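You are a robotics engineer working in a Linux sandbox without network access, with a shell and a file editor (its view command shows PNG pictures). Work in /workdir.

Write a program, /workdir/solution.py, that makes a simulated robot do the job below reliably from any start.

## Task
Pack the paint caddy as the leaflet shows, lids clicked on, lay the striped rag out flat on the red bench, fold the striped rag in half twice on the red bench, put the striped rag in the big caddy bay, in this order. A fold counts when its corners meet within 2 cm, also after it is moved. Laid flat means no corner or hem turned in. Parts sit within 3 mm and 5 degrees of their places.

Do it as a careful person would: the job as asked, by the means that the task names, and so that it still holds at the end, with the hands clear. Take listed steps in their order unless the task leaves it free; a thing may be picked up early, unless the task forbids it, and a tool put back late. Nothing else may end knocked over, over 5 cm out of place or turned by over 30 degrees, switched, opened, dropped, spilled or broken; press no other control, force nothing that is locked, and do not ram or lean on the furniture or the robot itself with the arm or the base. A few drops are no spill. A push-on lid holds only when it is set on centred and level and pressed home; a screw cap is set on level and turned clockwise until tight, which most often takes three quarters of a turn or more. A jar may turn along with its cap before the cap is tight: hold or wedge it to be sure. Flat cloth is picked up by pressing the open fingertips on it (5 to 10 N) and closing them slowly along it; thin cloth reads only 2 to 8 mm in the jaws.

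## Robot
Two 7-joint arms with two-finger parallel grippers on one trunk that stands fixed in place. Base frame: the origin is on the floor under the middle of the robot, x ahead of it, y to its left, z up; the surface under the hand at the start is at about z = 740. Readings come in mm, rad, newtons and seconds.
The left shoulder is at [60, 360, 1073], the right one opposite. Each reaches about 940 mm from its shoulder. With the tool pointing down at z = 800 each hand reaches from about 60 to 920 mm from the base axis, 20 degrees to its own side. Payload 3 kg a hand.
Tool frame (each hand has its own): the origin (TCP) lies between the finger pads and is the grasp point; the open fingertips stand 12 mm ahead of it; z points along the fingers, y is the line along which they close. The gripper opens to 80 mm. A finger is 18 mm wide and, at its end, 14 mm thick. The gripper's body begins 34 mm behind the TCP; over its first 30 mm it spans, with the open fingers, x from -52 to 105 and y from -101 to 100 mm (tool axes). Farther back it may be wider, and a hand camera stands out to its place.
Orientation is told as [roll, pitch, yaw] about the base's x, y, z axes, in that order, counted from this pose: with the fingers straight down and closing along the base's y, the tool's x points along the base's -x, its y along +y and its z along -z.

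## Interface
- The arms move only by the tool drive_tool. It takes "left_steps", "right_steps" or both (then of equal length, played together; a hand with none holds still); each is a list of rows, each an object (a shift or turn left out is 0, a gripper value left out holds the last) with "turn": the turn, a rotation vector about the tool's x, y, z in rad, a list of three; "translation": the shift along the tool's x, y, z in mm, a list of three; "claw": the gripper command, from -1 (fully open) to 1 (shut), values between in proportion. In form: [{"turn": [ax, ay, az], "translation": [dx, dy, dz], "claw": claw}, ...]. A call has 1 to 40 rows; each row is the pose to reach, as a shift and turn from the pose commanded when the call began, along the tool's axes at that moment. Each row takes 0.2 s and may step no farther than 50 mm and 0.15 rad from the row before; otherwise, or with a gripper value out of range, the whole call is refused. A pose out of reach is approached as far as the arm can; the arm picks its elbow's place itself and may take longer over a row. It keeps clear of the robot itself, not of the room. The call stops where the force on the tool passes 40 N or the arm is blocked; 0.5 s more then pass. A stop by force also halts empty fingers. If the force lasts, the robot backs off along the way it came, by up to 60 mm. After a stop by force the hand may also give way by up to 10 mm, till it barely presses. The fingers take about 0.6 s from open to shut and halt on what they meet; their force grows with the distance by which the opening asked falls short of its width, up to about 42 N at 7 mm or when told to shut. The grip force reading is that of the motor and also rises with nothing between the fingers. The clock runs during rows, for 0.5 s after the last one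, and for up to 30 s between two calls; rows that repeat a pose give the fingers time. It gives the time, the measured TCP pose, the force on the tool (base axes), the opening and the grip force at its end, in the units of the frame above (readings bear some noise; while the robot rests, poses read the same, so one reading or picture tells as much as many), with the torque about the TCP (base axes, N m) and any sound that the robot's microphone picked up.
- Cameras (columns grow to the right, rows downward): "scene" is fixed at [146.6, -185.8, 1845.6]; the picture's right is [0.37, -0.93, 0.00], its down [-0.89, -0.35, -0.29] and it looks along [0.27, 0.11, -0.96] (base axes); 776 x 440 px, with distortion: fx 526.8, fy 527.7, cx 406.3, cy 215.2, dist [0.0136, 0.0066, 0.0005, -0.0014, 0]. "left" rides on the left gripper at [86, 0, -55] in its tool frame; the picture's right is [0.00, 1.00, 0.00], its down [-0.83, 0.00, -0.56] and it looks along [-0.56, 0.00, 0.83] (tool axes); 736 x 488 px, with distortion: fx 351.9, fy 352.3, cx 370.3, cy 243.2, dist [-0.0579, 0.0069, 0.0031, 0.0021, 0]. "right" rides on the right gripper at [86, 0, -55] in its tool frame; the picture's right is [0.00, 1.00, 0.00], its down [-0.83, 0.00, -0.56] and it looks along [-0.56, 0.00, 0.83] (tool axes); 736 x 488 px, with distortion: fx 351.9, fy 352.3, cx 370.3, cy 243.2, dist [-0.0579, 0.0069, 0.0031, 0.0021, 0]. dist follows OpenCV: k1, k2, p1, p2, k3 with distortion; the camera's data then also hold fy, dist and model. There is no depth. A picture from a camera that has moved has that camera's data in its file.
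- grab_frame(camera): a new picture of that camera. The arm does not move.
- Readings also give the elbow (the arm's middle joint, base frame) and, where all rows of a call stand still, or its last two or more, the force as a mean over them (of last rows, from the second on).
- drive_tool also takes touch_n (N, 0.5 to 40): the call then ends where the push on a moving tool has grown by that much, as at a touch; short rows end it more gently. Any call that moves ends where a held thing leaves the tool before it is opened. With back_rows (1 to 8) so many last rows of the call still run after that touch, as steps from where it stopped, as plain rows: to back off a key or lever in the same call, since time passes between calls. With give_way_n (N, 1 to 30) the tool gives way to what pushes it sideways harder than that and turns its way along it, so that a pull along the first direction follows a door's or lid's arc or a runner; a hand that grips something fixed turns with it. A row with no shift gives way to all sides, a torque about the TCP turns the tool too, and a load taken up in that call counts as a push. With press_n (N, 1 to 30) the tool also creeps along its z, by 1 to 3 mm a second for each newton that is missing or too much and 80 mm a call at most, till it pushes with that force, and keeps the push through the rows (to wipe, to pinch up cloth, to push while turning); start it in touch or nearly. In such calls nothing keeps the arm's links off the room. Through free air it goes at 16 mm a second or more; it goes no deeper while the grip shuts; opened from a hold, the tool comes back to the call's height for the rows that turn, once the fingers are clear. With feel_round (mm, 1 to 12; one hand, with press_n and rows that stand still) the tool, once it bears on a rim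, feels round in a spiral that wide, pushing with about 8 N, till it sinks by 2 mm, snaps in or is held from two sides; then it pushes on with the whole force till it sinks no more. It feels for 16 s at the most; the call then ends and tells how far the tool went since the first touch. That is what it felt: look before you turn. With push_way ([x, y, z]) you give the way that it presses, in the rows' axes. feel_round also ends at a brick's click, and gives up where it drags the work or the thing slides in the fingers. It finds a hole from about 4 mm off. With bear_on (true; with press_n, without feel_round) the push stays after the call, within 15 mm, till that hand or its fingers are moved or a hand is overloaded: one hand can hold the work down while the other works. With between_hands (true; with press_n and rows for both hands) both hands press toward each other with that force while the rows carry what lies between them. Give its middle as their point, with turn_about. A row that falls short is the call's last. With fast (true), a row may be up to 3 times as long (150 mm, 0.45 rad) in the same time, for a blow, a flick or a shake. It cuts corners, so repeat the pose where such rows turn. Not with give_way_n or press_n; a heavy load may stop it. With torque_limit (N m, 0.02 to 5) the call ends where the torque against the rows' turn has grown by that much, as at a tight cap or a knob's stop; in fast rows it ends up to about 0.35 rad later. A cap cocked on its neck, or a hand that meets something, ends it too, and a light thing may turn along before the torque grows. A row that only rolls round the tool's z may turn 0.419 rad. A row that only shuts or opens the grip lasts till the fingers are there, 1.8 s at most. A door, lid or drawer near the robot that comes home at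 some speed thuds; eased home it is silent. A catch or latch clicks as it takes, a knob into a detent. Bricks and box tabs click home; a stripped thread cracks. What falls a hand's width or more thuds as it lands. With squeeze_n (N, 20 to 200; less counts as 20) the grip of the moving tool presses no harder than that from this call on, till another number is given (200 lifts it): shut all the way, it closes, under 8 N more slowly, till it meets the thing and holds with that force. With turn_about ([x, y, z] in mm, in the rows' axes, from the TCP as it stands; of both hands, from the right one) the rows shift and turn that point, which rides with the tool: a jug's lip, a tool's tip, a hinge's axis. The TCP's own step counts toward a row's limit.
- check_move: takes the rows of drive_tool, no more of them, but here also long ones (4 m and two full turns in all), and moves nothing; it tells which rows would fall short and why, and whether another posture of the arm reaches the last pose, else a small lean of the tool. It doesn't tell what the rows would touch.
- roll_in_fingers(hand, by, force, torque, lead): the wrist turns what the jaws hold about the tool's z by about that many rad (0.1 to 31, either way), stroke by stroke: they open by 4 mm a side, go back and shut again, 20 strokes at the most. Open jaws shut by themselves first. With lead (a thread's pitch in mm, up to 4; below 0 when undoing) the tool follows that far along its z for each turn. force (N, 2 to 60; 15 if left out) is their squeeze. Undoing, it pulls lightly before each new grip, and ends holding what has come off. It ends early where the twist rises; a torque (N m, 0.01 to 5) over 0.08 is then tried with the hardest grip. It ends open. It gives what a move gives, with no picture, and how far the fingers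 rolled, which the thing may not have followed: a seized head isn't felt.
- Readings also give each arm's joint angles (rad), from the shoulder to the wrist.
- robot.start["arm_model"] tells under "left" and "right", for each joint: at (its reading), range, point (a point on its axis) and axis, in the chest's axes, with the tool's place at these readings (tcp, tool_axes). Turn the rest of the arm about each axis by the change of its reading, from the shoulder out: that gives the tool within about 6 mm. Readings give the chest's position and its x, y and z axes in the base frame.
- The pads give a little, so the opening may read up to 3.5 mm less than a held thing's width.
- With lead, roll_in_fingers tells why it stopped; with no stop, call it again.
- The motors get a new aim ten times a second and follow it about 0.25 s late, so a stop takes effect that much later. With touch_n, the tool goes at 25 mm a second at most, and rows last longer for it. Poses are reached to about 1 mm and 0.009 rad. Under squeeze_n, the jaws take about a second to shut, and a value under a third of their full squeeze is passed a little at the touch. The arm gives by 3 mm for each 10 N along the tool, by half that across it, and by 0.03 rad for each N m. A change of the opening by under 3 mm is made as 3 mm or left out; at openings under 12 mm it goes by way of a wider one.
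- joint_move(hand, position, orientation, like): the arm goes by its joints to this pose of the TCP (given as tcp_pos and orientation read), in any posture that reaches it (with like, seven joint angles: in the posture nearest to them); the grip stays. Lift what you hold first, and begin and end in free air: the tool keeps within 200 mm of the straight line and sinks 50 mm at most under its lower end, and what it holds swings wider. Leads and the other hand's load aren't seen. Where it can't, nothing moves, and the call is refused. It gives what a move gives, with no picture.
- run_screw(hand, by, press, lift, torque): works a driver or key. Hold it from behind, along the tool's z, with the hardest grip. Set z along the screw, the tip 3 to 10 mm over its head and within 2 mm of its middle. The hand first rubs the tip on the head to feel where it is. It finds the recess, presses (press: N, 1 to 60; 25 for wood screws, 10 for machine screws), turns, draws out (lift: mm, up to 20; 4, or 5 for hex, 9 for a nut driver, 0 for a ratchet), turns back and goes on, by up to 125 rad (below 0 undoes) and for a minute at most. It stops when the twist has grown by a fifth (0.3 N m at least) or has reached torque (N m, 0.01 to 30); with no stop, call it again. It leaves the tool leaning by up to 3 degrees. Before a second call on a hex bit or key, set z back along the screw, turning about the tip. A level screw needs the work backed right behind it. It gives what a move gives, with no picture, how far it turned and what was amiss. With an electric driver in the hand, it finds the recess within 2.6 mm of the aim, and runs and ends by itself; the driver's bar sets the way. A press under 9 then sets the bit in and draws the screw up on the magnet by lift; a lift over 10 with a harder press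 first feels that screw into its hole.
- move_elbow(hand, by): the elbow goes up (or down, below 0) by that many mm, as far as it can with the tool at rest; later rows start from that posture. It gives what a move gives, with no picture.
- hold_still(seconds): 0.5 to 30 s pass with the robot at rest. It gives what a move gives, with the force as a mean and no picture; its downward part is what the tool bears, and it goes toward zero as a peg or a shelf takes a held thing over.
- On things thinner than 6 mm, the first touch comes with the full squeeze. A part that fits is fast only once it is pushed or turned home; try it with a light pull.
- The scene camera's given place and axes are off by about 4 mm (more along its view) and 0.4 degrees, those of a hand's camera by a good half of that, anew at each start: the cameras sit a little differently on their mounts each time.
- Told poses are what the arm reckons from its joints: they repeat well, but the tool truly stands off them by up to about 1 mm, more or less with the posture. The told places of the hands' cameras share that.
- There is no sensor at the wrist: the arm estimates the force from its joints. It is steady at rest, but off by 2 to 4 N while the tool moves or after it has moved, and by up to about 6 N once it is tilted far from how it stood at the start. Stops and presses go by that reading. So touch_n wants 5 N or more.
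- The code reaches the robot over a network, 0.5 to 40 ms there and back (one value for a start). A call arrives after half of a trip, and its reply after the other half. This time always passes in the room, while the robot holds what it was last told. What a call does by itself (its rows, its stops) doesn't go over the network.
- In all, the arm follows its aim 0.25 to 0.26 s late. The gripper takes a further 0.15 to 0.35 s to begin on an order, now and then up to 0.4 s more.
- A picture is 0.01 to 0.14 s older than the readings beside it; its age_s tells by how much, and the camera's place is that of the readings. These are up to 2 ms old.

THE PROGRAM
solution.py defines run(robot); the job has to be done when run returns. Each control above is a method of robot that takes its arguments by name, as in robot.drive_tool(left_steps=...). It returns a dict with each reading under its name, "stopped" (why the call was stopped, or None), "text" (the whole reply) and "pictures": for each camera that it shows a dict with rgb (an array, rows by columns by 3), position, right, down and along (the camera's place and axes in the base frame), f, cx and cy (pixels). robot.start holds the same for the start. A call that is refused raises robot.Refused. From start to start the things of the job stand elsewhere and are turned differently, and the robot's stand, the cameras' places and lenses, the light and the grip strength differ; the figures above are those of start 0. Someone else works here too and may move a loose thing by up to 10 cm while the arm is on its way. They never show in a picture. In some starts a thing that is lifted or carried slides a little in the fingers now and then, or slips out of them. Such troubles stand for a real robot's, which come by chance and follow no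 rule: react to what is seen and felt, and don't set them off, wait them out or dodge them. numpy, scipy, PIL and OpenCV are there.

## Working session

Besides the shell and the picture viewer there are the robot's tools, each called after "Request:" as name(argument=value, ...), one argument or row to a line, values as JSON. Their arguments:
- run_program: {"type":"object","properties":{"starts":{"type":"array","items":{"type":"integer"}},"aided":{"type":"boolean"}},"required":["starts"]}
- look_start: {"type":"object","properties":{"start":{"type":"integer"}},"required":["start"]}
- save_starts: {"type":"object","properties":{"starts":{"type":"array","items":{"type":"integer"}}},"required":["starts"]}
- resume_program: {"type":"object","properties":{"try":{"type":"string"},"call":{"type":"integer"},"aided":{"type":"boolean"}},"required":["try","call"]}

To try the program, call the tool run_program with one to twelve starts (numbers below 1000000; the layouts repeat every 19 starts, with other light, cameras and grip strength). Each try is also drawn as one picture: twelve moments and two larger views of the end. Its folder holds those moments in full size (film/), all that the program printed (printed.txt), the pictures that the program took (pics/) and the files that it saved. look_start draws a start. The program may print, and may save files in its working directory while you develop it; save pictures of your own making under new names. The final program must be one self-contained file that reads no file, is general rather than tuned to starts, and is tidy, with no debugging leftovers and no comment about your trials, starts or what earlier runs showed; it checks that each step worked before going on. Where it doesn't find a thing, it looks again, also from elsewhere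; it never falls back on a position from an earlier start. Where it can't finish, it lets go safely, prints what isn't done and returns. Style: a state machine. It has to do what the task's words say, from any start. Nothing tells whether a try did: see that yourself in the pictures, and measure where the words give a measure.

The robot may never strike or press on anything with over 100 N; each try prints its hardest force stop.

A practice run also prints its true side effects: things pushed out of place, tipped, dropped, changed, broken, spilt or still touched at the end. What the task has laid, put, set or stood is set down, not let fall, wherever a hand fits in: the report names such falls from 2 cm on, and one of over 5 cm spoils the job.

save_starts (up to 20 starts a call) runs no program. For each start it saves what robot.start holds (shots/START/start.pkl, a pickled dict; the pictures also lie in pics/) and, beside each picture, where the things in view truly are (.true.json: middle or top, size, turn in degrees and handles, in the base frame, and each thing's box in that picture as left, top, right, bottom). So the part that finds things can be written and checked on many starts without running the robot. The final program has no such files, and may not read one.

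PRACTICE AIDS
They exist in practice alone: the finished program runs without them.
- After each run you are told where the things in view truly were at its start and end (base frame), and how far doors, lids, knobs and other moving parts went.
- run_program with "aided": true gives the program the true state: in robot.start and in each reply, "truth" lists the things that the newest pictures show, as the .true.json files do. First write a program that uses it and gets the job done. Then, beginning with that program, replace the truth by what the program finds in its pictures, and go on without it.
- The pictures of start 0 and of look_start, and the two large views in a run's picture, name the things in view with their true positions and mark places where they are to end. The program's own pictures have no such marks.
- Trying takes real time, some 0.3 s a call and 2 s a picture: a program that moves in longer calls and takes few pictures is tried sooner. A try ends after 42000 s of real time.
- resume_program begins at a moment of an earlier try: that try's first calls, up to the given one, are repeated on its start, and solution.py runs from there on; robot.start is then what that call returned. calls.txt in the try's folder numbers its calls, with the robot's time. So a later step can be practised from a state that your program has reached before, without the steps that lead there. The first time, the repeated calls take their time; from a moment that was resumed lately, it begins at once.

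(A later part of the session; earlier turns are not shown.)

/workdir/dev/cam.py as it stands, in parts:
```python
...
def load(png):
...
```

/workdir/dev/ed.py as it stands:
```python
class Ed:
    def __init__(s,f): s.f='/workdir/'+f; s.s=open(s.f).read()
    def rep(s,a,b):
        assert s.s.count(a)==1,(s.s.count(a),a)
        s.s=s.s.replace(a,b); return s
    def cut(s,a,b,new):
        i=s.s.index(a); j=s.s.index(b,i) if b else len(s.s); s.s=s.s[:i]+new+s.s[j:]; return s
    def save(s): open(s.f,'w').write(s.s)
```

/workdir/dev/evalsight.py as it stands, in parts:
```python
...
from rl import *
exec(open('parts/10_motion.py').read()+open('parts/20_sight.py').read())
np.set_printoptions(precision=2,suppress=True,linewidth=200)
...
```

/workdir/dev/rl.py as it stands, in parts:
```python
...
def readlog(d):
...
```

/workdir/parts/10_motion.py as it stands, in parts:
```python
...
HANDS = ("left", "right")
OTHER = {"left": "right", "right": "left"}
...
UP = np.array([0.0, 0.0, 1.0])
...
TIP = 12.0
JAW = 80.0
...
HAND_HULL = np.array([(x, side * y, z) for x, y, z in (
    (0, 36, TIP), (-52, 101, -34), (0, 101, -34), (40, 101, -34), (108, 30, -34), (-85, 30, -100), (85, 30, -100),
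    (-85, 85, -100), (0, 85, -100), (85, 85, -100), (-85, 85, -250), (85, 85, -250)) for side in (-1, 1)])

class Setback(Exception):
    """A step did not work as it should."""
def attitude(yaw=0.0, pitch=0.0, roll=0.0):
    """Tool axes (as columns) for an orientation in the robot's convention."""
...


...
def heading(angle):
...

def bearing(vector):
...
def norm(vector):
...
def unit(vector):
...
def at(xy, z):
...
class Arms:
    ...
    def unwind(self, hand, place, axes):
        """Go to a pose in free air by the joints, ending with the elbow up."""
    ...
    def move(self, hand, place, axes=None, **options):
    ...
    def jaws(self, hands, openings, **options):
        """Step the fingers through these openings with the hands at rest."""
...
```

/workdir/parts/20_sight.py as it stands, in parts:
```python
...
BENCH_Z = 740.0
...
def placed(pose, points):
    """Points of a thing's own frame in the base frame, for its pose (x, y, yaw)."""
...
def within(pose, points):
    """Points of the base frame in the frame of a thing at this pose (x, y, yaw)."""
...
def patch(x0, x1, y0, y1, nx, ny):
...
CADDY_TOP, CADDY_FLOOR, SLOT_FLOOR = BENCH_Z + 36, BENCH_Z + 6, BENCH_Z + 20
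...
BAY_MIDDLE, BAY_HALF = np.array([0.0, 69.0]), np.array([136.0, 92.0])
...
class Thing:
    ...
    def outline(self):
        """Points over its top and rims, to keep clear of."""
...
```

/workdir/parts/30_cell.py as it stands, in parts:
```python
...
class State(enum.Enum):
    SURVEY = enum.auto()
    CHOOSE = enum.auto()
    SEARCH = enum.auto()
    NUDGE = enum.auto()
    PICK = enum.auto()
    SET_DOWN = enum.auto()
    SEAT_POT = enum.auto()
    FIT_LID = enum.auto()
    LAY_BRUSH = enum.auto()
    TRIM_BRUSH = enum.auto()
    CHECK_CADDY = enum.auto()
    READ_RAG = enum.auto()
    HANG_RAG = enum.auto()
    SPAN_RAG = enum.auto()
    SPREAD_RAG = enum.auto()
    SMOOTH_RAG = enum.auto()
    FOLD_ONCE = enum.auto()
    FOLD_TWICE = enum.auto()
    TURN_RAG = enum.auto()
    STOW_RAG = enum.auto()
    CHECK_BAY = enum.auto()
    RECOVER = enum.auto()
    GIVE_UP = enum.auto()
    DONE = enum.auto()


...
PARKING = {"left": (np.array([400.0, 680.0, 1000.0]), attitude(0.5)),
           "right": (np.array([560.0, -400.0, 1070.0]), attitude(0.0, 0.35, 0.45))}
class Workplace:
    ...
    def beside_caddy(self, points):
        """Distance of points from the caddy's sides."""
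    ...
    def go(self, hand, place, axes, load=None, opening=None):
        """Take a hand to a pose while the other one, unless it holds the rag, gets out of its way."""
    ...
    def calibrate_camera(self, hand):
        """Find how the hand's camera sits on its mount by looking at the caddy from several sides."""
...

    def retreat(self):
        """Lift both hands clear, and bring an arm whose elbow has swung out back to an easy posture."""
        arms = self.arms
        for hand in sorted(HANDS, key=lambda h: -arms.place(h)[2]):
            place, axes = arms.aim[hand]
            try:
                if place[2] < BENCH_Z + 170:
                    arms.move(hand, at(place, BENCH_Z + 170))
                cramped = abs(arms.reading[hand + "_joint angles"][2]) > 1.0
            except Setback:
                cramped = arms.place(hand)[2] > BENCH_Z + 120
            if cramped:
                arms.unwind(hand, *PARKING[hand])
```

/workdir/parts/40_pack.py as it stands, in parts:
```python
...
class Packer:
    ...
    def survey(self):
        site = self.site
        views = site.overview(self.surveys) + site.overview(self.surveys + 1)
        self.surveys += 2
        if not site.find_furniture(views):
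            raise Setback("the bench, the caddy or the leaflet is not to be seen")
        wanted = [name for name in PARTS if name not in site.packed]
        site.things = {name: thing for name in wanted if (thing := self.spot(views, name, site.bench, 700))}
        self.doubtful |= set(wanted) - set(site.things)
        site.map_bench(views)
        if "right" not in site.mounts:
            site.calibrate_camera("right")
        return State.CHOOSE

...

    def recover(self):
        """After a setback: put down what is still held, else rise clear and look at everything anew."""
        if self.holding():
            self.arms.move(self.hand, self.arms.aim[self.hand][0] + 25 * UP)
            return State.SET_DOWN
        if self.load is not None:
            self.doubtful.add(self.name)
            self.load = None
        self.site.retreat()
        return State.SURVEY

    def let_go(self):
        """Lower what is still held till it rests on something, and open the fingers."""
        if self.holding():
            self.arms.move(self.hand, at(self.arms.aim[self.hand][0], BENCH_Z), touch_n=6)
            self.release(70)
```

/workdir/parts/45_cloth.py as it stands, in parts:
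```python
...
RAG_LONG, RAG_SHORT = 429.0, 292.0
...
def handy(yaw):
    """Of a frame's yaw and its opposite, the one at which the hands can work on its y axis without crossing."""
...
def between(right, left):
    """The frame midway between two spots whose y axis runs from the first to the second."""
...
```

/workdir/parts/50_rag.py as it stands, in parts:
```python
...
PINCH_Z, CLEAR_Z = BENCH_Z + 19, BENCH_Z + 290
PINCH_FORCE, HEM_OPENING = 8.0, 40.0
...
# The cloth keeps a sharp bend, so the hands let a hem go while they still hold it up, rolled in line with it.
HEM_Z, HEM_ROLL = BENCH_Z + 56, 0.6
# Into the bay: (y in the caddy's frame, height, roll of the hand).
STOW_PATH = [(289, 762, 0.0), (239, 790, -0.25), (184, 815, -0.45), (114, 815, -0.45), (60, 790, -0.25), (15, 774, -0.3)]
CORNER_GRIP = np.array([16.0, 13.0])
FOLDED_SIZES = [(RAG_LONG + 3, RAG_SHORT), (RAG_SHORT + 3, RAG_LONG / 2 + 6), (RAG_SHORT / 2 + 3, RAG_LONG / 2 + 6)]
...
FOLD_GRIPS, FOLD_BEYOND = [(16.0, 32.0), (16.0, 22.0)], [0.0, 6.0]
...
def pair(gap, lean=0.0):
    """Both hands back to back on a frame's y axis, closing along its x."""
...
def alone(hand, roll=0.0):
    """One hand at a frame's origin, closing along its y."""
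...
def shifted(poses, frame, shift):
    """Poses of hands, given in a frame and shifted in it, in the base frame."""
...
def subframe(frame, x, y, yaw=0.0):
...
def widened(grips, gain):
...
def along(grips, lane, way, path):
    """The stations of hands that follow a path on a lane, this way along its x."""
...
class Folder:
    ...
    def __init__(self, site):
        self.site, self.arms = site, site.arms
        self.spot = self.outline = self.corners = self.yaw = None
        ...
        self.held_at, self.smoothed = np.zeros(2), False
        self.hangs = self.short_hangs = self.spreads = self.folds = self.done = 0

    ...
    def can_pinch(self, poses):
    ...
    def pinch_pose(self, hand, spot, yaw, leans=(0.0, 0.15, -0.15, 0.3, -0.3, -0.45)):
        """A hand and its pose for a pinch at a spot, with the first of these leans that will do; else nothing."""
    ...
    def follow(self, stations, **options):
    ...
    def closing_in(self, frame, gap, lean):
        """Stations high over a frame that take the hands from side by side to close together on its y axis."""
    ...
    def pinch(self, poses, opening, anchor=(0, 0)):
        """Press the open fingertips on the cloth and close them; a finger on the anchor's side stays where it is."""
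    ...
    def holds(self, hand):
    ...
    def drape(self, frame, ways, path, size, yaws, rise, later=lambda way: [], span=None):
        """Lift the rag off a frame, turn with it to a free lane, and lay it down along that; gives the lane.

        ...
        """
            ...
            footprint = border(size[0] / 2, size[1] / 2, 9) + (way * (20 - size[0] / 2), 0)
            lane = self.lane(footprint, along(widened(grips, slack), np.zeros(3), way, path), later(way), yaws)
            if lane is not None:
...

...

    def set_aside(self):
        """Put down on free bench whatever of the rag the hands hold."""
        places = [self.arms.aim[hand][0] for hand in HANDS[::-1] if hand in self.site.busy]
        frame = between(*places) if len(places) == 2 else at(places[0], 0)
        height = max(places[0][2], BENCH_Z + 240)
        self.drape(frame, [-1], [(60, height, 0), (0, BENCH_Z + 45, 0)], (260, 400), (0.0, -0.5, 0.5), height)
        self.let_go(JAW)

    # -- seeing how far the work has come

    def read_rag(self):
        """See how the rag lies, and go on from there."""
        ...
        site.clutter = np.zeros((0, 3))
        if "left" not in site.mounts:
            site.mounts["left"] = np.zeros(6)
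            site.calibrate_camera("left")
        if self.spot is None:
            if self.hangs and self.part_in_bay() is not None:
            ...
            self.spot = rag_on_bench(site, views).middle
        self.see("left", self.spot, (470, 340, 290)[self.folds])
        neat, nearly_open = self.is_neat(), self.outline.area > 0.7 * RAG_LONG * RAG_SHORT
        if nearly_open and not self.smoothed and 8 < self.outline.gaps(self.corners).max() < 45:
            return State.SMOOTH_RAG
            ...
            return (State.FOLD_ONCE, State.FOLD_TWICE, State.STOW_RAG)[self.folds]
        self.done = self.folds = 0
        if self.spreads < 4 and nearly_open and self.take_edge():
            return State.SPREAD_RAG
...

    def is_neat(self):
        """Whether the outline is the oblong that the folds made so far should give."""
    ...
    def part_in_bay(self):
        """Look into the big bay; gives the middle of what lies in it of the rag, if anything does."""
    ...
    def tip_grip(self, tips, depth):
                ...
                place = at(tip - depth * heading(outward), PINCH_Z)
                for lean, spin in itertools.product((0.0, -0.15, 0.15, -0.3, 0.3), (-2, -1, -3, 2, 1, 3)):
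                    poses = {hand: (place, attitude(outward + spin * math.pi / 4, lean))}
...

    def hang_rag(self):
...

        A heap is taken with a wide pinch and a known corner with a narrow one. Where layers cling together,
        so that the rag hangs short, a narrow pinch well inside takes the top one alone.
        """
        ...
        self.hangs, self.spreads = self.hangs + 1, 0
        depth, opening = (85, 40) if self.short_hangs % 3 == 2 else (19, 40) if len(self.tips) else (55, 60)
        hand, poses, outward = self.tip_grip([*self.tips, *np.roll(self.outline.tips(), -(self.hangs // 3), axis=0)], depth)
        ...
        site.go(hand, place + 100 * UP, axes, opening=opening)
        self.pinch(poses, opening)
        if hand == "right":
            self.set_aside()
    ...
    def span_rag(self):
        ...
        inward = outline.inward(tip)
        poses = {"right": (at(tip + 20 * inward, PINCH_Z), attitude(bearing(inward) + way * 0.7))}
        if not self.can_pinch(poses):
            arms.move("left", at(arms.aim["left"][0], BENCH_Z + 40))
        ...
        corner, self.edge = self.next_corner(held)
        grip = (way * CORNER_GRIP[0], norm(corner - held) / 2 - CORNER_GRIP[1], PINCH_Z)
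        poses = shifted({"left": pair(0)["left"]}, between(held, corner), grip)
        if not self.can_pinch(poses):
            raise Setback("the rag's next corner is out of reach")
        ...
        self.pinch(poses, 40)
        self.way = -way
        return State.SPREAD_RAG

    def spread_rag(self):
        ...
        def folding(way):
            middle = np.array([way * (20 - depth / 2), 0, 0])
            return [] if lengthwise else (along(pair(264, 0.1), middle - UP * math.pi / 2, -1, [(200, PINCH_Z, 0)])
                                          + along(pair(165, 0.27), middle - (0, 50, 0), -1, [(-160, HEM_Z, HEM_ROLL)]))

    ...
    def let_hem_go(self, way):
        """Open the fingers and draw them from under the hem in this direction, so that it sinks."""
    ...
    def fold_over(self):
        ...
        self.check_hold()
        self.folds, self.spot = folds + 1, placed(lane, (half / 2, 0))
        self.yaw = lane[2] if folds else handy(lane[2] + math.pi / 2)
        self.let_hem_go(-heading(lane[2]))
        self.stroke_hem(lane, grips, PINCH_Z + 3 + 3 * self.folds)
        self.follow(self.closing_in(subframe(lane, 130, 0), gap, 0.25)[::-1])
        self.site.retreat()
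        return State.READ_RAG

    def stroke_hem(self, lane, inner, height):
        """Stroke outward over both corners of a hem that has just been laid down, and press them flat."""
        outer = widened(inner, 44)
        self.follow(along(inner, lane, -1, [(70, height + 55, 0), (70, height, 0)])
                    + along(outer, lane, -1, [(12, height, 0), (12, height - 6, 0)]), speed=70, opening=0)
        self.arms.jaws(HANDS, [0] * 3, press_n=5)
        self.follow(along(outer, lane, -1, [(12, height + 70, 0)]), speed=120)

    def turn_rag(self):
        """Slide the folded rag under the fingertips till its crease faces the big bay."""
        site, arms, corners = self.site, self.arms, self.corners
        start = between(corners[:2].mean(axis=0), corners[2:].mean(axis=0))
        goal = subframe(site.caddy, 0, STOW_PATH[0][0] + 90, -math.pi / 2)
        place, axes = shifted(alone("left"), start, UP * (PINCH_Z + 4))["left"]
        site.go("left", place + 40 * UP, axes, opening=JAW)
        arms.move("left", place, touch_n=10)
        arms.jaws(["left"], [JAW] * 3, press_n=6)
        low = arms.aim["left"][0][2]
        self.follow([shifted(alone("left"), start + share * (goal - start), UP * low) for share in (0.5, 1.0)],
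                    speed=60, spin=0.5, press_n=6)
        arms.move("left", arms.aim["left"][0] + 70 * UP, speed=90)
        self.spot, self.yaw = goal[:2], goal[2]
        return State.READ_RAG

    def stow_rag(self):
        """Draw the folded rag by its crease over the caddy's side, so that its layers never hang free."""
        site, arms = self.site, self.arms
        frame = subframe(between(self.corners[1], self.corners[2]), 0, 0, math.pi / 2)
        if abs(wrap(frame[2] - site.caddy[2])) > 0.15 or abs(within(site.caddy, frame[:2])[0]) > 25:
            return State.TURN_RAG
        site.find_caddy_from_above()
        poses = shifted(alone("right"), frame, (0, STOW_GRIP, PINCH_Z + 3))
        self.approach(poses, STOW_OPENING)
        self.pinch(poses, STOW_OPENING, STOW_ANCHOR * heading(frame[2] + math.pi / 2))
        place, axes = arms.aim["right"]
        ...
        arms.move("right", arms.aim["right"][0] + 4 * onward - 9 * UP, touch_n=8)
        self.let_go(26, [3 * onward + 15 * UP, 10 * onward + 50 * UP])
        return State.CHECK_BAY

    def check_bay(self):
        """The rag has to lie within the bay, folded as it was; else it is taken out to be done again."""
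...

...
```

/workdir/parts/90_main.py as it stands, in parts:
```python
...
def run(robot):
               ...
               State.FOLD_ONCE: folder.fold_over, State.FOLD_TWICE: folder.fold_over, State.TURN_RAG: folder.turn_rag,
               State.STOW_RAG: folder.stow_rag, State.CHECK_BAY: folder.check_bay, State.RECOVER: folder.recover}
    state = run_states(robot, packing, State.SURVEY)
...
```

```bash
cd /workdir; grep -h -B3 "fell short" runs/026_*/printed.txt | grep -E "short|^==|Setback" | cut -c1-420 | awk '!s[substr($0,1,12)]++' | head -40; grep -c "fell short of its aim" runs/026_*/printed.txt; python3 - <<'E'
import pickle
s=pickle.load(open('/workdir/shots/0/start.pkl','rb'))
print([j['range'] for j in s['arm_model']['left']['joints']] if 'joints' in s['arm_model']['left'] else s['arm_model']['left'])
E
```

```text
  #372 t=459.2 r=43.5 L19 [513.7, -73.5, 1183.3] o[0.003, -0.011, -0.199] F[1.5, 0.9, -0.4] w3.8  ['left hand out of reach, approached as far as the arm can: row 16 (row 16: joint 1 at its end (1 is at the shoulder); short by 12.0 mm and 0.017 rad)']
Setback in HANG_RAG: a hand fell short of its aim
  #490 t=710.6 r=19.8 R12 [573.3, 10.9, 1040.6] o[0.054, 0.48, -0.002] F[0.7, 0.6, -1.2] w80.2  ['right hand out of reach, approached as far as the arm can: row 11 (row 11: joint 1 at its end (1 is at the shoulder); short by 34.0 mm and 0.035 rad)']
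== SPREAD_RAG  1817
  #343 t=444.5 r=29.2 L20 [592.2, 166.7, 790.4] o[0.007, -0.002, -2.873] F[2.4, 1.1, -2.0] w2.5 R20 [411.2, 99.6, 781.1] o[-0.003, -0.002, 1.114] F[-0.1, 0.7, 0.6] w2.2  ['right hand out of reach, approached as far as the arm can: row 2 (row 2: the arm would meet the other arm; short by 22.0 mm and 0.0 rad)']
Setback in SPREAD_RAG: a hand fell short of its aim
== RECOVER  1849
  #344 t=446.5 r=18.6 L16 [592.5, 166.8, 867.3] o[0.002, -0.005, -2.874] F[0.3, -0.3, -2.4] w2.5 R16 [411.0, 99.1, 827.9] o[-0.003, -0.002, 1.114] F[0.7, -1.1, -1.5] w2.2  ['right hand out of reach, approached as far as the arm can: row 3 (row 3: the arm would meet the other arm; short by 31.0 mm and 0.0 rad)']
Setback in RECOVER: a hand fell short of its aim
  #345 t=448.1 r=12.4 L15 [592.3, 165.6, 936.5] o[0.002, -0.005, -2.874] F[-1.0, -0.6, -4.0] w2.5 R15 [411.5, 99.2, 877.6] o[-0.005, -0.004, 1.114] F[0.9, -0.6, -0.4] w2.2  ['right hand out of reach, approached as far as the arm can: row 3 (row 3: the arm would meet the other arm; short by 27.0 mm and 0.0 rad)']
  #346 t=450.0 r=12.9 L14 [590.2, 176.0, 976.8] o[0.003, -0.002, -2.831] F[-1.1, -0.4, -3.2] w2.5 R14 [411.4, 99.8, 918.2] o[-0.005, -0.005, 1.114] F[1.0, -0.4, -0.4] w2.2  ['left hand out of reach, approached as far as the arm can: row 3 (row 3: the arm would meet the other arm; short by 7.0 mm and 0.035 rad)', 'right hand out of reach, approached as far as the arm can: row 3 (row 3: the arm would meet the other arm
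  #347 t=451.2 r=8.6 L12 [590.2, 176.3, 976.7] o[0.003, -0.002, -2.829] F[-0.9, -0.2, -3.4] w2.5 R12 [411.4, 99.9, 918.2] o[-0.005, -0.005, 1.114] F[1.0, -0.4, -0.3] w2.2  ['left hand out of reach, approached as far as the arm can: row 1 (row 1: the arm would meet the other arm; short by 8.0 mm and 0.035 rad)', 'right hand out of reach, approached as far as the arm can: row 1 (row 1: the arm would meet the other arm;
  #348 t=452.4 r=8.6 L12 [590.2, 176.3, 976.7] o[0.003, -0.002, -2.829] F[-0.9, -0.1, -3.4] w2.5 R12 [411.4, 99.9, 918.2] o[-0.005, -0.005, 1.114] F[1.1, -0.4, -0.3] w2.2  ['left hand out of reach, approached as far as the arm can: row 1 (row 1: the arm would meet the other arm; short by 8.0 mm and 0.035 rad)', 'right hand out of reach, approached as far as the arm can: row 1 (row 1: the arm would meet the other arm;
  #349 t=453.6 r=8.3 L12 [590.2, 176.3, 976.7] o[0.003, -0.002, -2.829] F[-1.0, -0.1, -3.3] w2.5 R12 [411.4, 99.9, 918.2] o[-0.005, -0.005, 1.114] F[0.9, -0.4, -0.3] w2.2  ['left hand out of reach, approached as far as the arm can: row 1 (row 1: the arm would meet the other arm; short by 8.0 mm and 0.035 rad)', 'right hand out of reach, approached as far as the arm can: row 1 (row 1: the arm would meet the other arm;
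  #350 t=454.8 r=6.2 L12 [590.2, 176.3, 976.7] o[0.003, -0.002, -2.829] F[-1.0, -0.1, -3.4] w2.5 R12 [411.4, 99.9, 918.2] o[-0.005, -0.005, 1.114] F[0.9, -0.4, -0.3] w2.2  ['left hand out of reach, approached as far as the arm can: row 1 (row 1: the arm would meet the other arm; short by 8.0 mm and 0.035 rad)', 'right hand out of reach, approached as far as the arm can: row 1 (row 1: the arm would meet the other arm;
  #351 t=456.0 r=7.1 L12 [590.2, 176.3, 976.7] o[0.003, -0.002, -2.829] F[-0.8, -0.1, -3.4] w2.5 R12 [411.4, 99.9, 918.2] o[-0.005, -0.005, 1.114] F[0.9, -0.4, -0.3] w2.2  ['left hand out of reach, approached as far as the arm can: row 1 (row 1: the arm would meet the other arm; short by 8.0 mm and 0.035 rad)', 'right hand out of reach, approached as far as the arm can: row 1 (row 1: the arm would meet the other arm;
  #352 t=457.2 r=6.9 L12 [590.2, 176.3, 976.7] o[0.003, -0.002, -2.829] F[-0.9, -0.1, -3.3] w2.5 R12 [411.4, 99.9, 918.2] o[-0.005, -0.005, 1.114] F[0.9, -0.3, -0.3] w2.2  ['left hand out of reach, approached as far as the arm can: row 1 (row 1: the arm would meet the other arm; short by 8.0 mm and 0.035 rad)', 'right hand out of reach, approached as far as the arm can: row 1 (row 1: the arm would meet the other arm;
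  #353 t=458.4 r=6.8 L12 [590.2, 176.3, 976.7] o[0.003, -0.002, -2.829] F[-0.9, 0.0, -3.4] w2.5 R12 [411.4, 99.9, 918.2] o[-0.005, -0.005, 1.114] F[1.0, -0.4, -0.3] w2.2  ['left hand out of reach, approached as far as the arm can: row 1 (row 1: the arm would meet the other arm; short by 8.0 mm and 0.035 rad)', 'right hand out of reach, approached as far as the arm can: row 1 (row 1: the arm would meet the other arm; 
  #354 t=459.5 r=6.6 L12 [590.2, 176.3, 976.7] o[0.003, -0.002, -2.829] F[-0.9, 0.0, -3.4] w2.5 R12 [411.4, 99.9, 918.2] o[-0.005, -0.005, 1.114] F[1.0, -0.3, -0.3] w2.2  ['left hand out of reach, approached as far as the arm can: row 1 (row 1: the arm would meet the other arm; short by 8.0 mm and 0.035 rad)', 'right hand out of reach, approached as far as the arm can: row 1 (row 1: the arm would meet the other arm; 
  #355 t=460.7 r=7.1 L12 [590.2, 176.3, 976.7] o[0.003, -0.002, -2.829] F[-0.9, -0.1, -3.4] w2.5 R12 [411.4, 99.9, 918.2] o[-0.005, -0.005, 1.114] F[1.0, -0.3, -0.1] w2.2  ['left hand out of reach, approached as far as the arm can: row 1 (row 1: the arm would meet the other arm; short by 8.0 mm and 0.035 rad)', 'right hand out of reach, approached as far as the arm can: row 1 (row 1: the arm would meet the other arm;
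  #356 t=461.9 r=6.8 L12 [590.2, 176.3, 976.7] o[0.003, -0.002, -2.829] F[-0.9, -0.1, -3.4] w2.5 R12 [411.4, 99.9, 918.2] o[-0.005, -0.005, 1.114] F[0.9, -0.4, -0.3] w2.2  ['left hand out of reach, approached as far as the arm can: row 1 (row 1: the arm would meet the other arm; short by 8.0 mm and 0.035 rad)', 'right hand out of reach, approached as far as the arm can: row 1 (row 1: the arm would meet the other arm;
  #357 t=463.0 r=6.2 L12 [590.2, 176.3, 976.7] o[0.003, -0.002, -2.829] F[-0.9, -0.1, -3.5] w2.5 R12 [411.4, 99.9, 918.2] o[-0.005, -0.005, 1.114] F[0.8, -0.4, -0.4] w2.2  ['left hand out of reach, approached as far as the arm can: row 1 (row 1: the arm would meet the other arm; short by 8.0 mm and 0.035 rad)', 'right hand out of reach, approached as far as the arm can: row 1 (row 1: the arm would meet the other arm;
  #358 t=464.1 r=6.9 L12 [590.2, 176.3, 976.7] o[0.003, -0.002, -2.829] F[-0.9, -0.1, -3.4] w2.5 R12 [411.4, 99.9, 918.2] o[-0.005, -0.005, 1.114] F[0.9, -0.4, -0.4] w2.2  ['left hand out of reach, approached as far as the arm can: row 1 (row 1: the arm would meet the other arm; short by 8.0 mm and 0.035 rad)', 'right hand out of reach, approached as far as the arm can: row 1 (row 1: the arm would meet the other arm;
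  #359 t=465.3 r=6.2 L12 [590.2, 176.3, 976.7] o[0.003, -0.002, -2.829] F[-0.9, -0.1, -3.4] w2.5 R12 [411.4, 99.9, 918.2] o[-0.005, -0.005, 1.114] F[0.9, -0.5, -0.3] w2.2  ['left hand out of reach, approached as far as the arm can: row 1 (row 1: the arm would meet the other arm; short by 8.0 mm and 0.035 rad)', 'right hand out of reach, approached as far as the arm can: row 1 (row 1: the arm would meet the other arm;
  #360 t=466.5 r=5.8 L12 [590.2, 176.3, 976.7] o[0.003, -0.002, -2.829] F[-0.9, -0.1, -3.5] w2.5 R12 [411.4, 99.9, 918.2] o[-0.005, -0.005, 1.114] F[0.9, -0.4, -0.3] w2.2  ['left hand out of reach, approached as far as the arm can: row 1 (row 1: the arm would meet the other arm; short by 8.0 mm and 0.035 rad)', 'right hand out of reach, approached as far as the arm can: row 1 (row 1: the arm would meet the other arm;
  #361 t=467.7 r=5.0 L12 [590.2, 176.3, 976.7] o[0.003, -0.002, -2.829] F[-0.8, -0.1, -3.4] w2.5 R12 [411.4, 99.9, 918.2] o[-0.005, -0.005, 1.114] F[1.0, -0.4, -0.2] w2.2  ['left hand out of reach, approached as far as the arm can: row 1 (row 1: the arm would meet the other arm; short by 8.0 mm and 0.035 rad)', 'right hand out of reach, approached as far as the arm can: row 1 (row 1: the arm would meet the other arm;
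  #362 t=468.9 r=5.5 L12 [590.2, 176.3, 976.7] o[0.003, -0.002, -2.829] F[-0.8, -0.1, -3.3] w2.5 R12 [411.4, 99.9, 918.2] o[-0.005, -0.005, 1.114] F[0.9, -0.4, -0.3] w2.2  ['left hand out of reach, approached as far as the arm can: row 1 (row 1: the arm would meet the other arm; short by 8.0 mm and 0.035 rad)', 'right hand out of reach, approached as far as the arm can: row 1 (row 1: the arm would meet the other arm;
  #363 t=470.1 r=5.3 L12 [590.2, 176.3, 976.7] o[0.003, -0.002, -2.829] F[-0.7, -0.1, -3.4] w2.5 R12 [411.4, 99.9, 918.2] o[-0.005, -0.005, 1.114] F[0.9, -0.5, -0.3] w2.2  ['left hand out of reach, approached as far as the arm can: row 1 (row 1: the arm would meet the other arm; short by 8.0 mm and 0.035 rad)', 'right hand out of reach, approached as far as the arm can: row 1 (row 1: the arm would meet the other arm;
  #364 t=471.3 r=5.1 L12 [590.2, 176.3, 976.7] o[0.003, -0.002, -2.829] F[-0.7, -0.1, -3.4] w2.5 R12 [411.4, 99.9, 918.2] o[-0.005, -0.005, 1.114] F[0.9, -0.6, -0.3] w2.2  ['left hand out of reach, approached as far as the arm can: row 1 (row 1: the arm would meet the other arm; short by 8.0 mm and 0.035 rad)', 'right hand out of reach, approached as far as the arm can: row 1 (row 1: the arm would meet the other arm;
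  #365 t=472.5 r=5.1 L12 [590.2, 176.3, 976.7] o[0.003, -0.002, -2.829] F[-0.7, -0.2, -3.3] w2.5 R12 [411.4, 99.9, 918.2] o[-0.005, -0.005, 1.114] F[0.9, -0.4, -0.3] w2.2  ['left hand out of reach, approached as far as the arm can: row 1 (row 1: the arm would meet the other arm; short by 8.0 mm and 0.035 rad)', 'right hand out of reach, approached as far as the arm can: row 1 (row 1: the arm would meet the other arm;
  #366 t=473.6 r=5.3 L12 [590.2, 176.3, 976.7] o[0.003, -0.002, -2.829] F[-0.7, -0.2, -3.3] w2.5 R12 [411.4, 99.9, 918.2] o[-0.005, -0.005, 1.114] F[1.0, -0.4, -0.3] w2.2  ['left hand out of reach, approached as far as the arm can: row 1 (row 1: the arm would meet the other arm; short by 8.0 mm and 0.035 rad)', 'right hand out of reach, approached as far as the arm can: row 1 (row 1: the arm would meet the other arm;
Setback while letting go: a hand fell short of its aim
runs/026_start26/printed.txt:0
runs/026_start27/printed.txt:0
runs/026_start29/printed.txt:0
runs/026_start30/printed.txt:1
runs/026_start32/printed.txt:0
runs/026_start33/printed.txt:1
runs/026_start42/printed.txt:0
runs/026_start43/printed.txt:0
runs/026_start44/printed.txt:24
runs/026_start47/printed.txt:0
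runs/026_start53/printed.txt:0
runs/026_start54/printed.txt:0
{'at': [0.24208, 0.05393, 0.10873, 2.11639, -0.00698, 0.97162, 0.35448], 'range': [[-2.86234, 2.86234], [-1.72788, 1.72788], [-2.86234, 2.86234], [0.10472, 3.03687], [-2.86234, 2.86234], [-0.57596, 3.12414], [-3.64774, 2.07694]], 'point': [[60.0, 360.0, 0.0], [60.0, 360.0, 0.0], [76.5, 355.9, 315.5], [153.9, 327.6, 311.1], [495.1, 201.9, 162.7], [495.1, 201.9, 162.7], [577.6, 171.4, 55.7]], 'axis': [[0.0, 0.0, -1.0], [0.2397, 0.9709, 0.0], [-0.0523, 0.0129, -0.9985], [0.3434, 0.9392, -0.0058], [-0.7745, 0.2867, 0.564], [0.3471, 0.9378, -0.0001], [0.0, 0.0001, 1.0]], 'slides': [False, False, False, False, False, False, False], 'tcp': [577.6, 171.4, -44.3], 'tool_axes': [[-1.0, 0.0001, 0.0], [0.0001, 1.0, -0.0001], [0.0, -0.0001, -1.0]]}
```

```bash
cd /workdir/dev; python3 - <<'E'
from rl import *
import re
for s,h,n in ((30,'left',372),(33,'right',490)):
    d=f'/workdir/runs/026_start{s}'; L=readlog(d)
    st={}; cur=''
    for line in open(d+'/printed.txt'):
        if line.startswith('=='): cur=line[3:12].strip()
        m=re.match(r'\s+#(\d+) ',line)
        if m: st[int(m.group(1))]=cur
    if not any('joint 1' in l.get('text','') and l['n']==n for l in L): h,n=('right',490) if s==30 else ('left',372)
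    for l in L:
        if n-32<l['n']<=n and h+'_steps' in l['kw'] and len(l['kw'][h+'_steps'])>4: print(s,l['n'],st[l['n']],np.round(l[h+'_tcp_pos']).tolist(),np.round(l[h+'_orientation'],1).tolist(),np.round(l[h+'_joint angles'],1).tolist())
E
```

```text
30 342 READ_RAG [374.0, -206.0, 968.0] [-0.0, -0.2, -1.1] [1.1, 0.3, 0.0, 2.0, -0.0, 0.6, 0.0]
30 344 READ_RAG [456.0, -191.0, 1050.0] [-0.0, 0.0, -1.7] [0.9, 0.4, 0.1, 1.5, -0.0, 1.2, -0.7]
30 346 READ_RAG [572.0, 359.0, 1178.0] [0.0, 0.4, 0.0] [0.3, 0.1, -0.4, 1.6, 0.0, 1.8, -0.0]
30 349 READ_RAG [607.0, 91.0, 1153.0] [0.0, 0.5, 0.0] [0.6, 0.6, -0.3, 1.0, 0.3, 2.0, 0.4]
30 351 HANG_RAG [496.0, 71.0, 858.0] [0.0, 0.0, 1.1] [1.0, 0.3, -0.4, 2.3, 0.2, 0.6, 1.5]
30 355 HANG_RAG [496.0, 71.0, 758.0] [0.0, -0.0, 1.1] [0.9, 0.6, -0.2, 2.3, 0.4, 0.4, 1.4]
30 357 RECOVER [497.0, 70.0, 846.0] [0.0, -0.0, 1.1] [1.0, 0.3, -0.4, 2.3, 0.2, 0.5, 1.5]
30 359 READ_RAG [400.0, 680.0, 999.0] [0.0, 0.0, 0.5] [0.5, -0.4, -1.2, 2.4, -0.5, 1.0, 0.1]
30 361 READ_RAG [681.0, 449.0, 1128.0] [0.0, 0.6, -0.3] [2.6, -0.9, -2.2, 0.8, -0.8, 2.2, -0.2]
30 364 READ_RAG [602.0, 86.0, 1153.0] [0.0, 0.5, 0.0] [2.9, -0.9, -1.8, 1.0, -0.5, 2.1, 0.9]
30 366 HANG_RAG [687.0, 56.0, 856.0] [0.0, 0.0, -1.0] [2.8, -1.2, -1.9, 1.5, -1.2, 1.3, -0.0]
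30 370 HANG_RAG [688.0, 55.0, 757.0] [0.0, 0.0, -1.0] [2.8, -1.4, -2.0, 1.5, -1.3, 1.2, 0.0]
30 372 HANG_RAG [514.0, -74.0, 1183.0] [0.0, -0.0, -0.2] [2.9, -0.8, -1.5, 1.5, -0.8, 1.7, 1.0]
33 460 FOLD_TWIC [453.0, 78.0, 766.0] [0.0, -0.3, 0.0] [1.3, 0.7, -0.4, 2.2, -0.1, 0.2, 1.0]
33 463 FOLD_TWIC [448.0, 282.0, 890.0] [0.3, -0.3, -0.1] [1.3, 0.7, -0.3, 1.7, 0.1, 0.4, 1.1]
33 466 FOLD_TWIC [454.0, 88.0, 768.0] [0.0, -0.3, 0.0] [1.3, 0.7, -0.4, 2.1, -0.0, 0.2, 1.0]
33 469 FOLD_TWIC [448.0, 282.0, 890.0] [0.6, -0.3, -0.1] [1.1, 0.7, -0.0, 1.8, 0.3, 0.0, 0.8]
33 472 FOLD_TWIC [454.0, 87.0, 766.0] [0.0, -0.3, 0.0] [1.4, 0.7, -0.5, 2.1, 0.2, 0.2, 0.8]
33 476 FOLD_TWIC [454.0, 56.0, 857.0] [0.0, -0.3, 0.0] [1.5, 0.5, -0.6, 2.3, 0.1, 0.3, 0.8]
33 477 FOLD_TWIC [515.0, -72.0, 1029.0] [-0.0, -0.3, 1.6] [2.0, -0.5, -1.5, 2.3, -0.4, 0.8, -0.8]
33 478 READ_RAG [559.0, -400.0, 1067.0] [0.5, 0.3, 0.0] [1.7, -0.4, -1.8, 1.9, 0.0, 1.5, 0.1]
33 490 HANG_RAG [573.0, 11.0, 1041.0] [0.1, 0.5, -0.0] [2.9, -1.2, -1.6, 1.3, -0.7, 1.8, 1.1]
```

```bash
cd /workdir; python3 - <<'E'
import sys; sys.path.insert(0,'dev')
from ed import Ed
e=Ed('parts/10_motion.py')
e.rep('''    (0, 36, TIP), (-52, 101, -34), (0, 101, -34), (40, 101, -34), (108, 30, -34), (-85, 30, -100), (85, 30, -100),
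    (-85, 85, -100), (0, 85, -100), (85, 85, -100), (-85, 85, -250), (85, 85, -250)) for side in (-1, 1)])''',
'''    (0, 36, TIP), (0, 56, -15), (-52, 101, -34), (0, 101, -34), (40, 101, -34), (108, 30, -34), (-85, 30, -100),
    (85, 30, -100), (-85, 85, -100), (0, 85, -100), (85, 85, -100), (-85, 85, -250), (85, 85, -250))
    for side in (-1, 1)])''')
e.save()
e=Ed('parts/30_cell.py')
e.rep("    CHECK_BAY = enum.auto()\n","    CENTRE_RAG = enum.auto()\n    CHECK_BAY = enum.auto()\n")
e.cut('''    def retreat(self):''',None,'''    def retreat(self):
        """Lift the free hands clear, and bring an arm whose elbow has swung out back to an easy posture."""
        arms = self.arms
        for hand in sorted(set(HANDS) - set(self.busy), key=lambda h: -arms.place(h)[2]):
            place, axes = arms.aim[hand]
            apart = at(place - arms.aim[OTHER[hand]][0], 0)
            clear = at(place + unit(apart) * np.clip(290 - norm(apart), 0, 50), max(place[2], BENCH_Z + 170))
            try:
                if norm(clear - place) > 1:
                    arms.move(hand, clear)
                cramped = abs(arms.reading[hand + "_joint angles"][2]) > 1.0
            except Setback:
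                cramped = arms.place(hand)[2] > BENCH_Z + 120
            if cramped:
                arms.unwind(hand, *PARKING[hand])
''')
e.save()
e=Ed('parts/40_pack.py')
e.rep('''        if "right" not in site.mounts:
            site.calibrate_camera("right")
''','''        for hand in HANDS[::-1]:
            if hand not in site.mounts:
                site.calibrate_camera(hand)
''')
e.save()
e=Ed('parts/90_main.py')
e.rep("State.STOW_RAG: folder.stow_rag, State.CHECK_BAY: folder.check_bay, State.RECOVER: folder.recover}","State.STOW_RAG: folder.stow_rag, State.CENTRE_RAG: folder.centre_rag, State.CHECK_BAY: folder.check_bay,\n               State.RECOVER: folder.recover}")
e.save()
e=Ed('parts/50_rag.py')
e.rep('''        if "left" not in site.mounts:
            site.mounts["left"] = np.zeros(6)
            site.calibrate_camera("left")
''','')
e.rep('''(470, 340, 290)[self.folds])
''','''(470, 340, 290)[self.folds])
        site.retreat()
''')
e.rep("self.hangs = self.short_hangs = self.spreads = self.folds = self.done = 0","self.hangs = self.short_hangs = self.misses = self.spreads = self.slides = self.folds = self.done = 0")
e.rep("(-2, -1, -3, 2, 1, 3)","(-1, -3, 1, 3, -2, 2)")
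e.rep('''        A heap is taken with a wide pinch and a known corner with a narrow one. Where layers cling together,
        so that the rag hangs short, a narrow pinch well inside takes the top one alone.''','''        A tip is taken with a narrow pinch, and with a wide one after a miss. Where layers cling together,
        so that the rag hangs short, a narrow pinch well inside takes the top one alone.''')
e.rep("(19, 40) if len(self.tips) else (55, 60)","(55, 60) if self.misses % 2 else (19, 40)")
e.rep('''        self.pinch(poses, opening)
        if hand == "right":''','''        self.misses += 1
        self.pinch(poses, opening)
        self.misses = 0
        if hand == "right":''')
e.rep('''        poses = {"right": (at(tip + 20 * inward, PINCH_Z), attitude(bearing(inward) + way * 0.7))}
        if not self.can_pinch(poses):''','''        poses = self.pinch_pose("right", tip + 20 * inward, bearing(inward) + way * 0.7)
        if not poses:''')
e.rep('''        grip = (way * CORNER_GRIP[0], norm(corner - held) / 2 - CORNER_GRIP[1], PINCH_Z)
        poses = shifted({"left": pair(0)["left"]}, between(held, corner), grip)
        if not self.can_pinch(poses):''','''        frame = between(held, corner)
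        spot = placed(frame, (way * CORNER_GRIP[0], norm(corner - held) / 2 - CORNER_GRIP[1]))
        poses = self.pinch_pose("left", spot, frame[2] - math.pi / 2)
        if not poses or norm(corner - held) < 235:''')
e.rep("        self.way = -way\n","        self.way = 1.0\n")
e.rep('''            lane = self.lane(footprint, along(widened(grips, slack), np.zeros(3), way, path), later(way), yaws)''',
'''            stations = along(widened(grips, slack), np.zeros(3), way, path + ([HEM_EXIT] if span else []))
            lane = self.lane(footprint, stations, later(way), yaws)''')
e.rep("HEM_Z, HEM_ROLL = BENCH_Z + 56, 0.6\n","HEM_Z, HEM_ROLL = BENCH_Z + 56, 0.6\nHEM_EXIT = (-26, HEM_Z + 60, HEM_ROLL)\n")
e.rep("(15, 774, -0.3)]","(12, 774, -0.3)]")
e.rep("STOW_PATH = [(289, 762, 0.0), (239, 790, -0.25), (184, 815, -0.45), (114, 815, -0.45), (60, 790, -0.25), ","STOW_PATH = [(289, 762, 0.0), (239, 790, -0.25), (184, 815, -0.45), (114, 815, -0.45), (60, 790, -0.25),\n             ")
e.rep("self.let_go(26, [3","self.slides = 0\n        self.let_go(20, [3")
e.cut('''    def set_aside(self):''','''    # -- seeing how far''','''    def set_aside(self):
        """Put the rag down on free bench from the one hand that holds it."""
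        place = self.arms.aim[self.site.busy[0]][0]
        height = max(place[2], BENCH_Z + 240)
        path = [(60, height, 0), (0, BENCH_Z + 45, 0)]
        self.drape(at(place, 0), [-1], path, (260, 400), (0.0, -0.5, 0.5), height)
        self.let_go(JAW)

''')
e.rep('''+ along(pair(165, 0.27), middle - (0, 50, 0), -1, [(-160, HEM_Z, HEM_ROLL)]))''','''+ along(pair(175, 0.27), middle, -1, [(-160, HEM_Z, HEM_ROLL)]))''')
e.rep("along(pair(264, 0.1), middle","along(pair(240, 0.1), middle")
e.cut('''        self.folds, self.spot = folds + 1''','''    def stow_rag(self):''','''        self.let_hem_go(-heading(lane[2]))
        self.folds, self.yaw = folds + 1, lane[2] if folds else handy(lane[2] + math.pi / 2)
        room = self.site.beside_caddy(placed(lane, patch(half, half, -RAG_SHORT / 2, RAG_SHORT / 2, 1, 5))).min()
        onward = 0.0 if folds else max(102 - room, 0.0)
        self.stroke_hem(lane, grips, FOLD_GRIPS[folds][1], onward)
        self.spot = placed(lane, (half / 2 - onward, 0))
        self.follow(self.closing_in(subframe(lane, 130, 0), gap, 0.25)[::-1])
        self.site.retreat()
        return State.READ_RAG

    def stroke_hem(self, lane, grips, inset, onward):
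        """Stroke outward over both corners of a hem that has just been laid down, press them, and draw them on."""
        arms, height, outer = self.arms, PINCH_Z + 3 + 3 * self.folds, widened(grips, 2 * (inset - 16))
        self.follow(along(widened(outer, -30), lane, -1, [(70, height + 55, 0), (70, height, 0)])
                    + along(outer, lane, -1, [(12, height, 0), (12, height - 6, 0)]), speed=70, opening=0)
        arms.jaws(HANDS, [0] * 3, press_n=5)
        if onward:
            self.follow([shifted(arms.aim, np.zeros(3), at(-onward * heading(lane[2]), 0))], speed=60, press_n=5)
        self.follow([shifted(arms.aim, np.zeros(3), 75 * UP)], speed=120)

    def slide(self, hand, ground, start, goal):
        """Press the spread fingertips on the folded rag and slide it from one frame to another."""
        arms = self.arms
        place, axes = shifted(alone(hand), start, UP * (ground + 23))[hand]
        self.site.go(hand, place + 40 * UP, axes, opening=JAW)
        arms.move(hand, place, touch_n=10)
        arms.jaws([hand], [JAW] * 3, press_n=6)
        low = arms.aim[hand][0][2]
        self.follow([shifted(alone(hand), start + share * (goal - start), UP * low) for share in (0.5, 1.0)],
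                    speed=60, spin=0.5, press_n=6)
        arms.move(hand, arms.aim[hand][0] + 70 * UP, speed=90)

    def turn_rag(self):
        """Slide the folded rag round till its crease faces the big bay."""
        goal = subframe(self.site.caddy, 0, STOW_PATH[0][0] + 90, -math.pi / 2)
        self.slide("left", BENCH_Z, between(self.corners[:2].mean(axis=0), self.corners[2:].mean(axis=0)), goal)
        self.spot, self.yaw = goal[:2], goal[2]
        return State.READ_RAG

''')
e.cut('''    def check_bay(self):''','''        self.done = self.folds = 0
        spot''','''    def centre_rag(self):
        """Slide the folded rag off the bay's walls."""
        caddy, corners = self.site.caddy, self.corners
        start = between(corners[1:3].mean(axis=0), corners[[0, 3]].mean(axis=0))
        self.slides += 1
        self.slide("right", CADDY_FLOOR, subframe(start, 0, 8), subframe(caddy, BAY_MIDDLE[0], BAY_MIDDLE[1] + 8))
        return State.CHECK_BAY

    def check_bay(self):
        """The rag has to lie within the bay, folded as it was; else it is taken out to be done again."""
        site = self.site
        middle, self.yaw = self.part_in_bay(), site.caddy[2] - math.pi / 2
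        if middle is None:
            raise Setback("the rag is not in the big bay")
        if self.folds == 2:
            neat = self.is_neat()
            room = (BAY_HALF - abs(within(site.caddy, self.outline.points) - BAY_MIDDLE)).min()
            if -30 < room < 4 and self.slides < 2:
                return State.CENTRE_RAG
            if neat and room > -6:
                self.done = 4
                return State.DONE
''')
e.cut('''    def recover(self):''',None,'''    def recover(self):
        """After a setback: put the rag down if it is still held, rise clear and look for it anew."""
        site, arms = self.site, self.arms
        keep = [hand for hand in site.busy if self.holds(hand) and arms.place(hand)[2] > BENCH_Z + 70][:1]
        free, site.busy = [hand for hand in site.busy if hand not in keep], keep
        if free:
            arms.jaws(free, [HEM_OPENING])
        site.retreat()
        for hand in keep:
            try:
                site.go(OTHER[hand], *PARKING[OTHER[hand]])
                self.set_aside()
            except Setback:
                arms.move(hand, at(arms.aim[hand][0], BENCH_Z + 45), touch_n=6)
                self.let_go()
            site.retreat()
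        self.spot = None
        return State.READ_RAG
''')
e.save()
E
cd dev; (K="((1,1),)" python3 t_dry.py 0 2 6 7 8 2>&1 | cut -c1-260) & (cd /workdir/dev; K="((1,1),)" python3 t_dry.py 13 17 18 5 10 2>&1 | cut -c1-260); wait
```

```text
  nopinch FOLD_ONCE left [647.   7.] [(0.2, 643, -6), (0.1, 624, -5), (0.0, 606, -4)]
  nopinch FOLD_ONCE right [440. 431.] [(0.27, 782, 336), (0.35, 779, 336)]
  nopinch FOLD_ONCE left [666.   5.] [(0.2, 660, -5), (0.1, 641, -4), (0.0, 623, -4)]
  nopinch FOLD_ONCE left [647.  -3.] [(0.2, 648, -6), (0.1, 629, -6), (0.0, 611, -5)]
  nopinch FOLD_ONCE right [440. 421.] [(0.27, 773, 326), (0.35, 770, 326)]
  nopinch FOLD_ONCE left [666.  -5.] [(0.2, 665, -8), (0.1, 646, -8), (0.0, 628, -8)]
  nopinch FOLD_ONCE left [647.  -3.] [(0.2, 648, -6), (0.1, 629, -6), (0.0, 611, -5)]
  nopinch FOLD_ONCE right [440. 421.] [(0.27, 773, 326), (0.35, 770, 326)]
  nopinch FOLD_ONCE left [666.  -5.] [(0.2, 665, -8), (0.1, 646, -8), (0.0, 628, -8)]
  nopinch FOLD_ONCE left [647.  -3.] [(0.2, 648, -6), (0.1, 629, -6), (0.0, 611, -5)]
  nopinch FOLD_ONCE right [440. 421.] [(0.27, 773, 326), (0.35, 770, 326)]
  nopinch FOLD_ONCE left [666.  -5.] [(0.2, 665, -8), (0.1, 646, -8), (0.0, 628, -8)]
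1 13 [720.  75.] 16 181 [[115,405,-6,1],[115,395,-6,1],[115,395,-6,1],[115,395,-6,1],[115,395,-6,1]] 
1 17 [720. -25.] 13 188 [[125,475,-6,1]] SPREAD_/r/hit=2
1 18 [620. -25.] 13 189 [[175,585,-6,1]] FOLD_TW/l/near=22
1 5 [720. -25.] 13 187 [[125,445,-6,1]] 
1 10 [620. -25.] 13 188 [[205,515,-6,1]] SPREAD_/r/hit=5 FOLD_TW/l/near=4
1 0 [570. -75.] 13 188 [[255,575,-6,1]] FOLD_TW/l/near=6
  nopinch FOLD_TWICE right [605.  31.] [(0.27, 564, 0), (0.35, 557, -4)]
  nopinch FOLD_TWICE right [604.  22.] [(0.27, 558, -9), (0.35, 552, -13)]
  nopinch FOLD_TWICE right [605.  31.] [(0.27, 564, 0), (0.35, 557, -4)]
  nopinch FOLD_TWICE right [604.  22.] [(0.27, 558, -9), (0.35, 552, -13)]
1 2 [620.  25.] 16 270 [[165,555,-6,1],[165,555,-6,1]] 
1 6 [670.  75.] 13 190 [[135,465,-6,1]] SPREAD_/r/hit=3 FOLD_TW/l/near=14 FOLD_TW/r/hit=13
  nopinch FOLD_TWICE right [677.  31.] [(0.27, 624, -1), (0.35, 618, -5)]
  nopinch FOLD_TWICE right [676.  22.] [(0.27, 619, -9), (0.35, 613, -13)]
  nopinch FOLD_TWICE right [677.  31.] [(0.27, 624, -1), (0.35, 618, -5)]
  nopinch FOLD_TWICE right [676.  22.] [(0.27, 619, -9), (0.35, 613, -13)]
1 7 [720.  25.] 16 252 [[125,435,-6,1],[125,435,-6,1]] 
1 8 [770.  75.] 13 192 [[-145,465,-6,-1]] FOLD_TW/r/hit=5
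```

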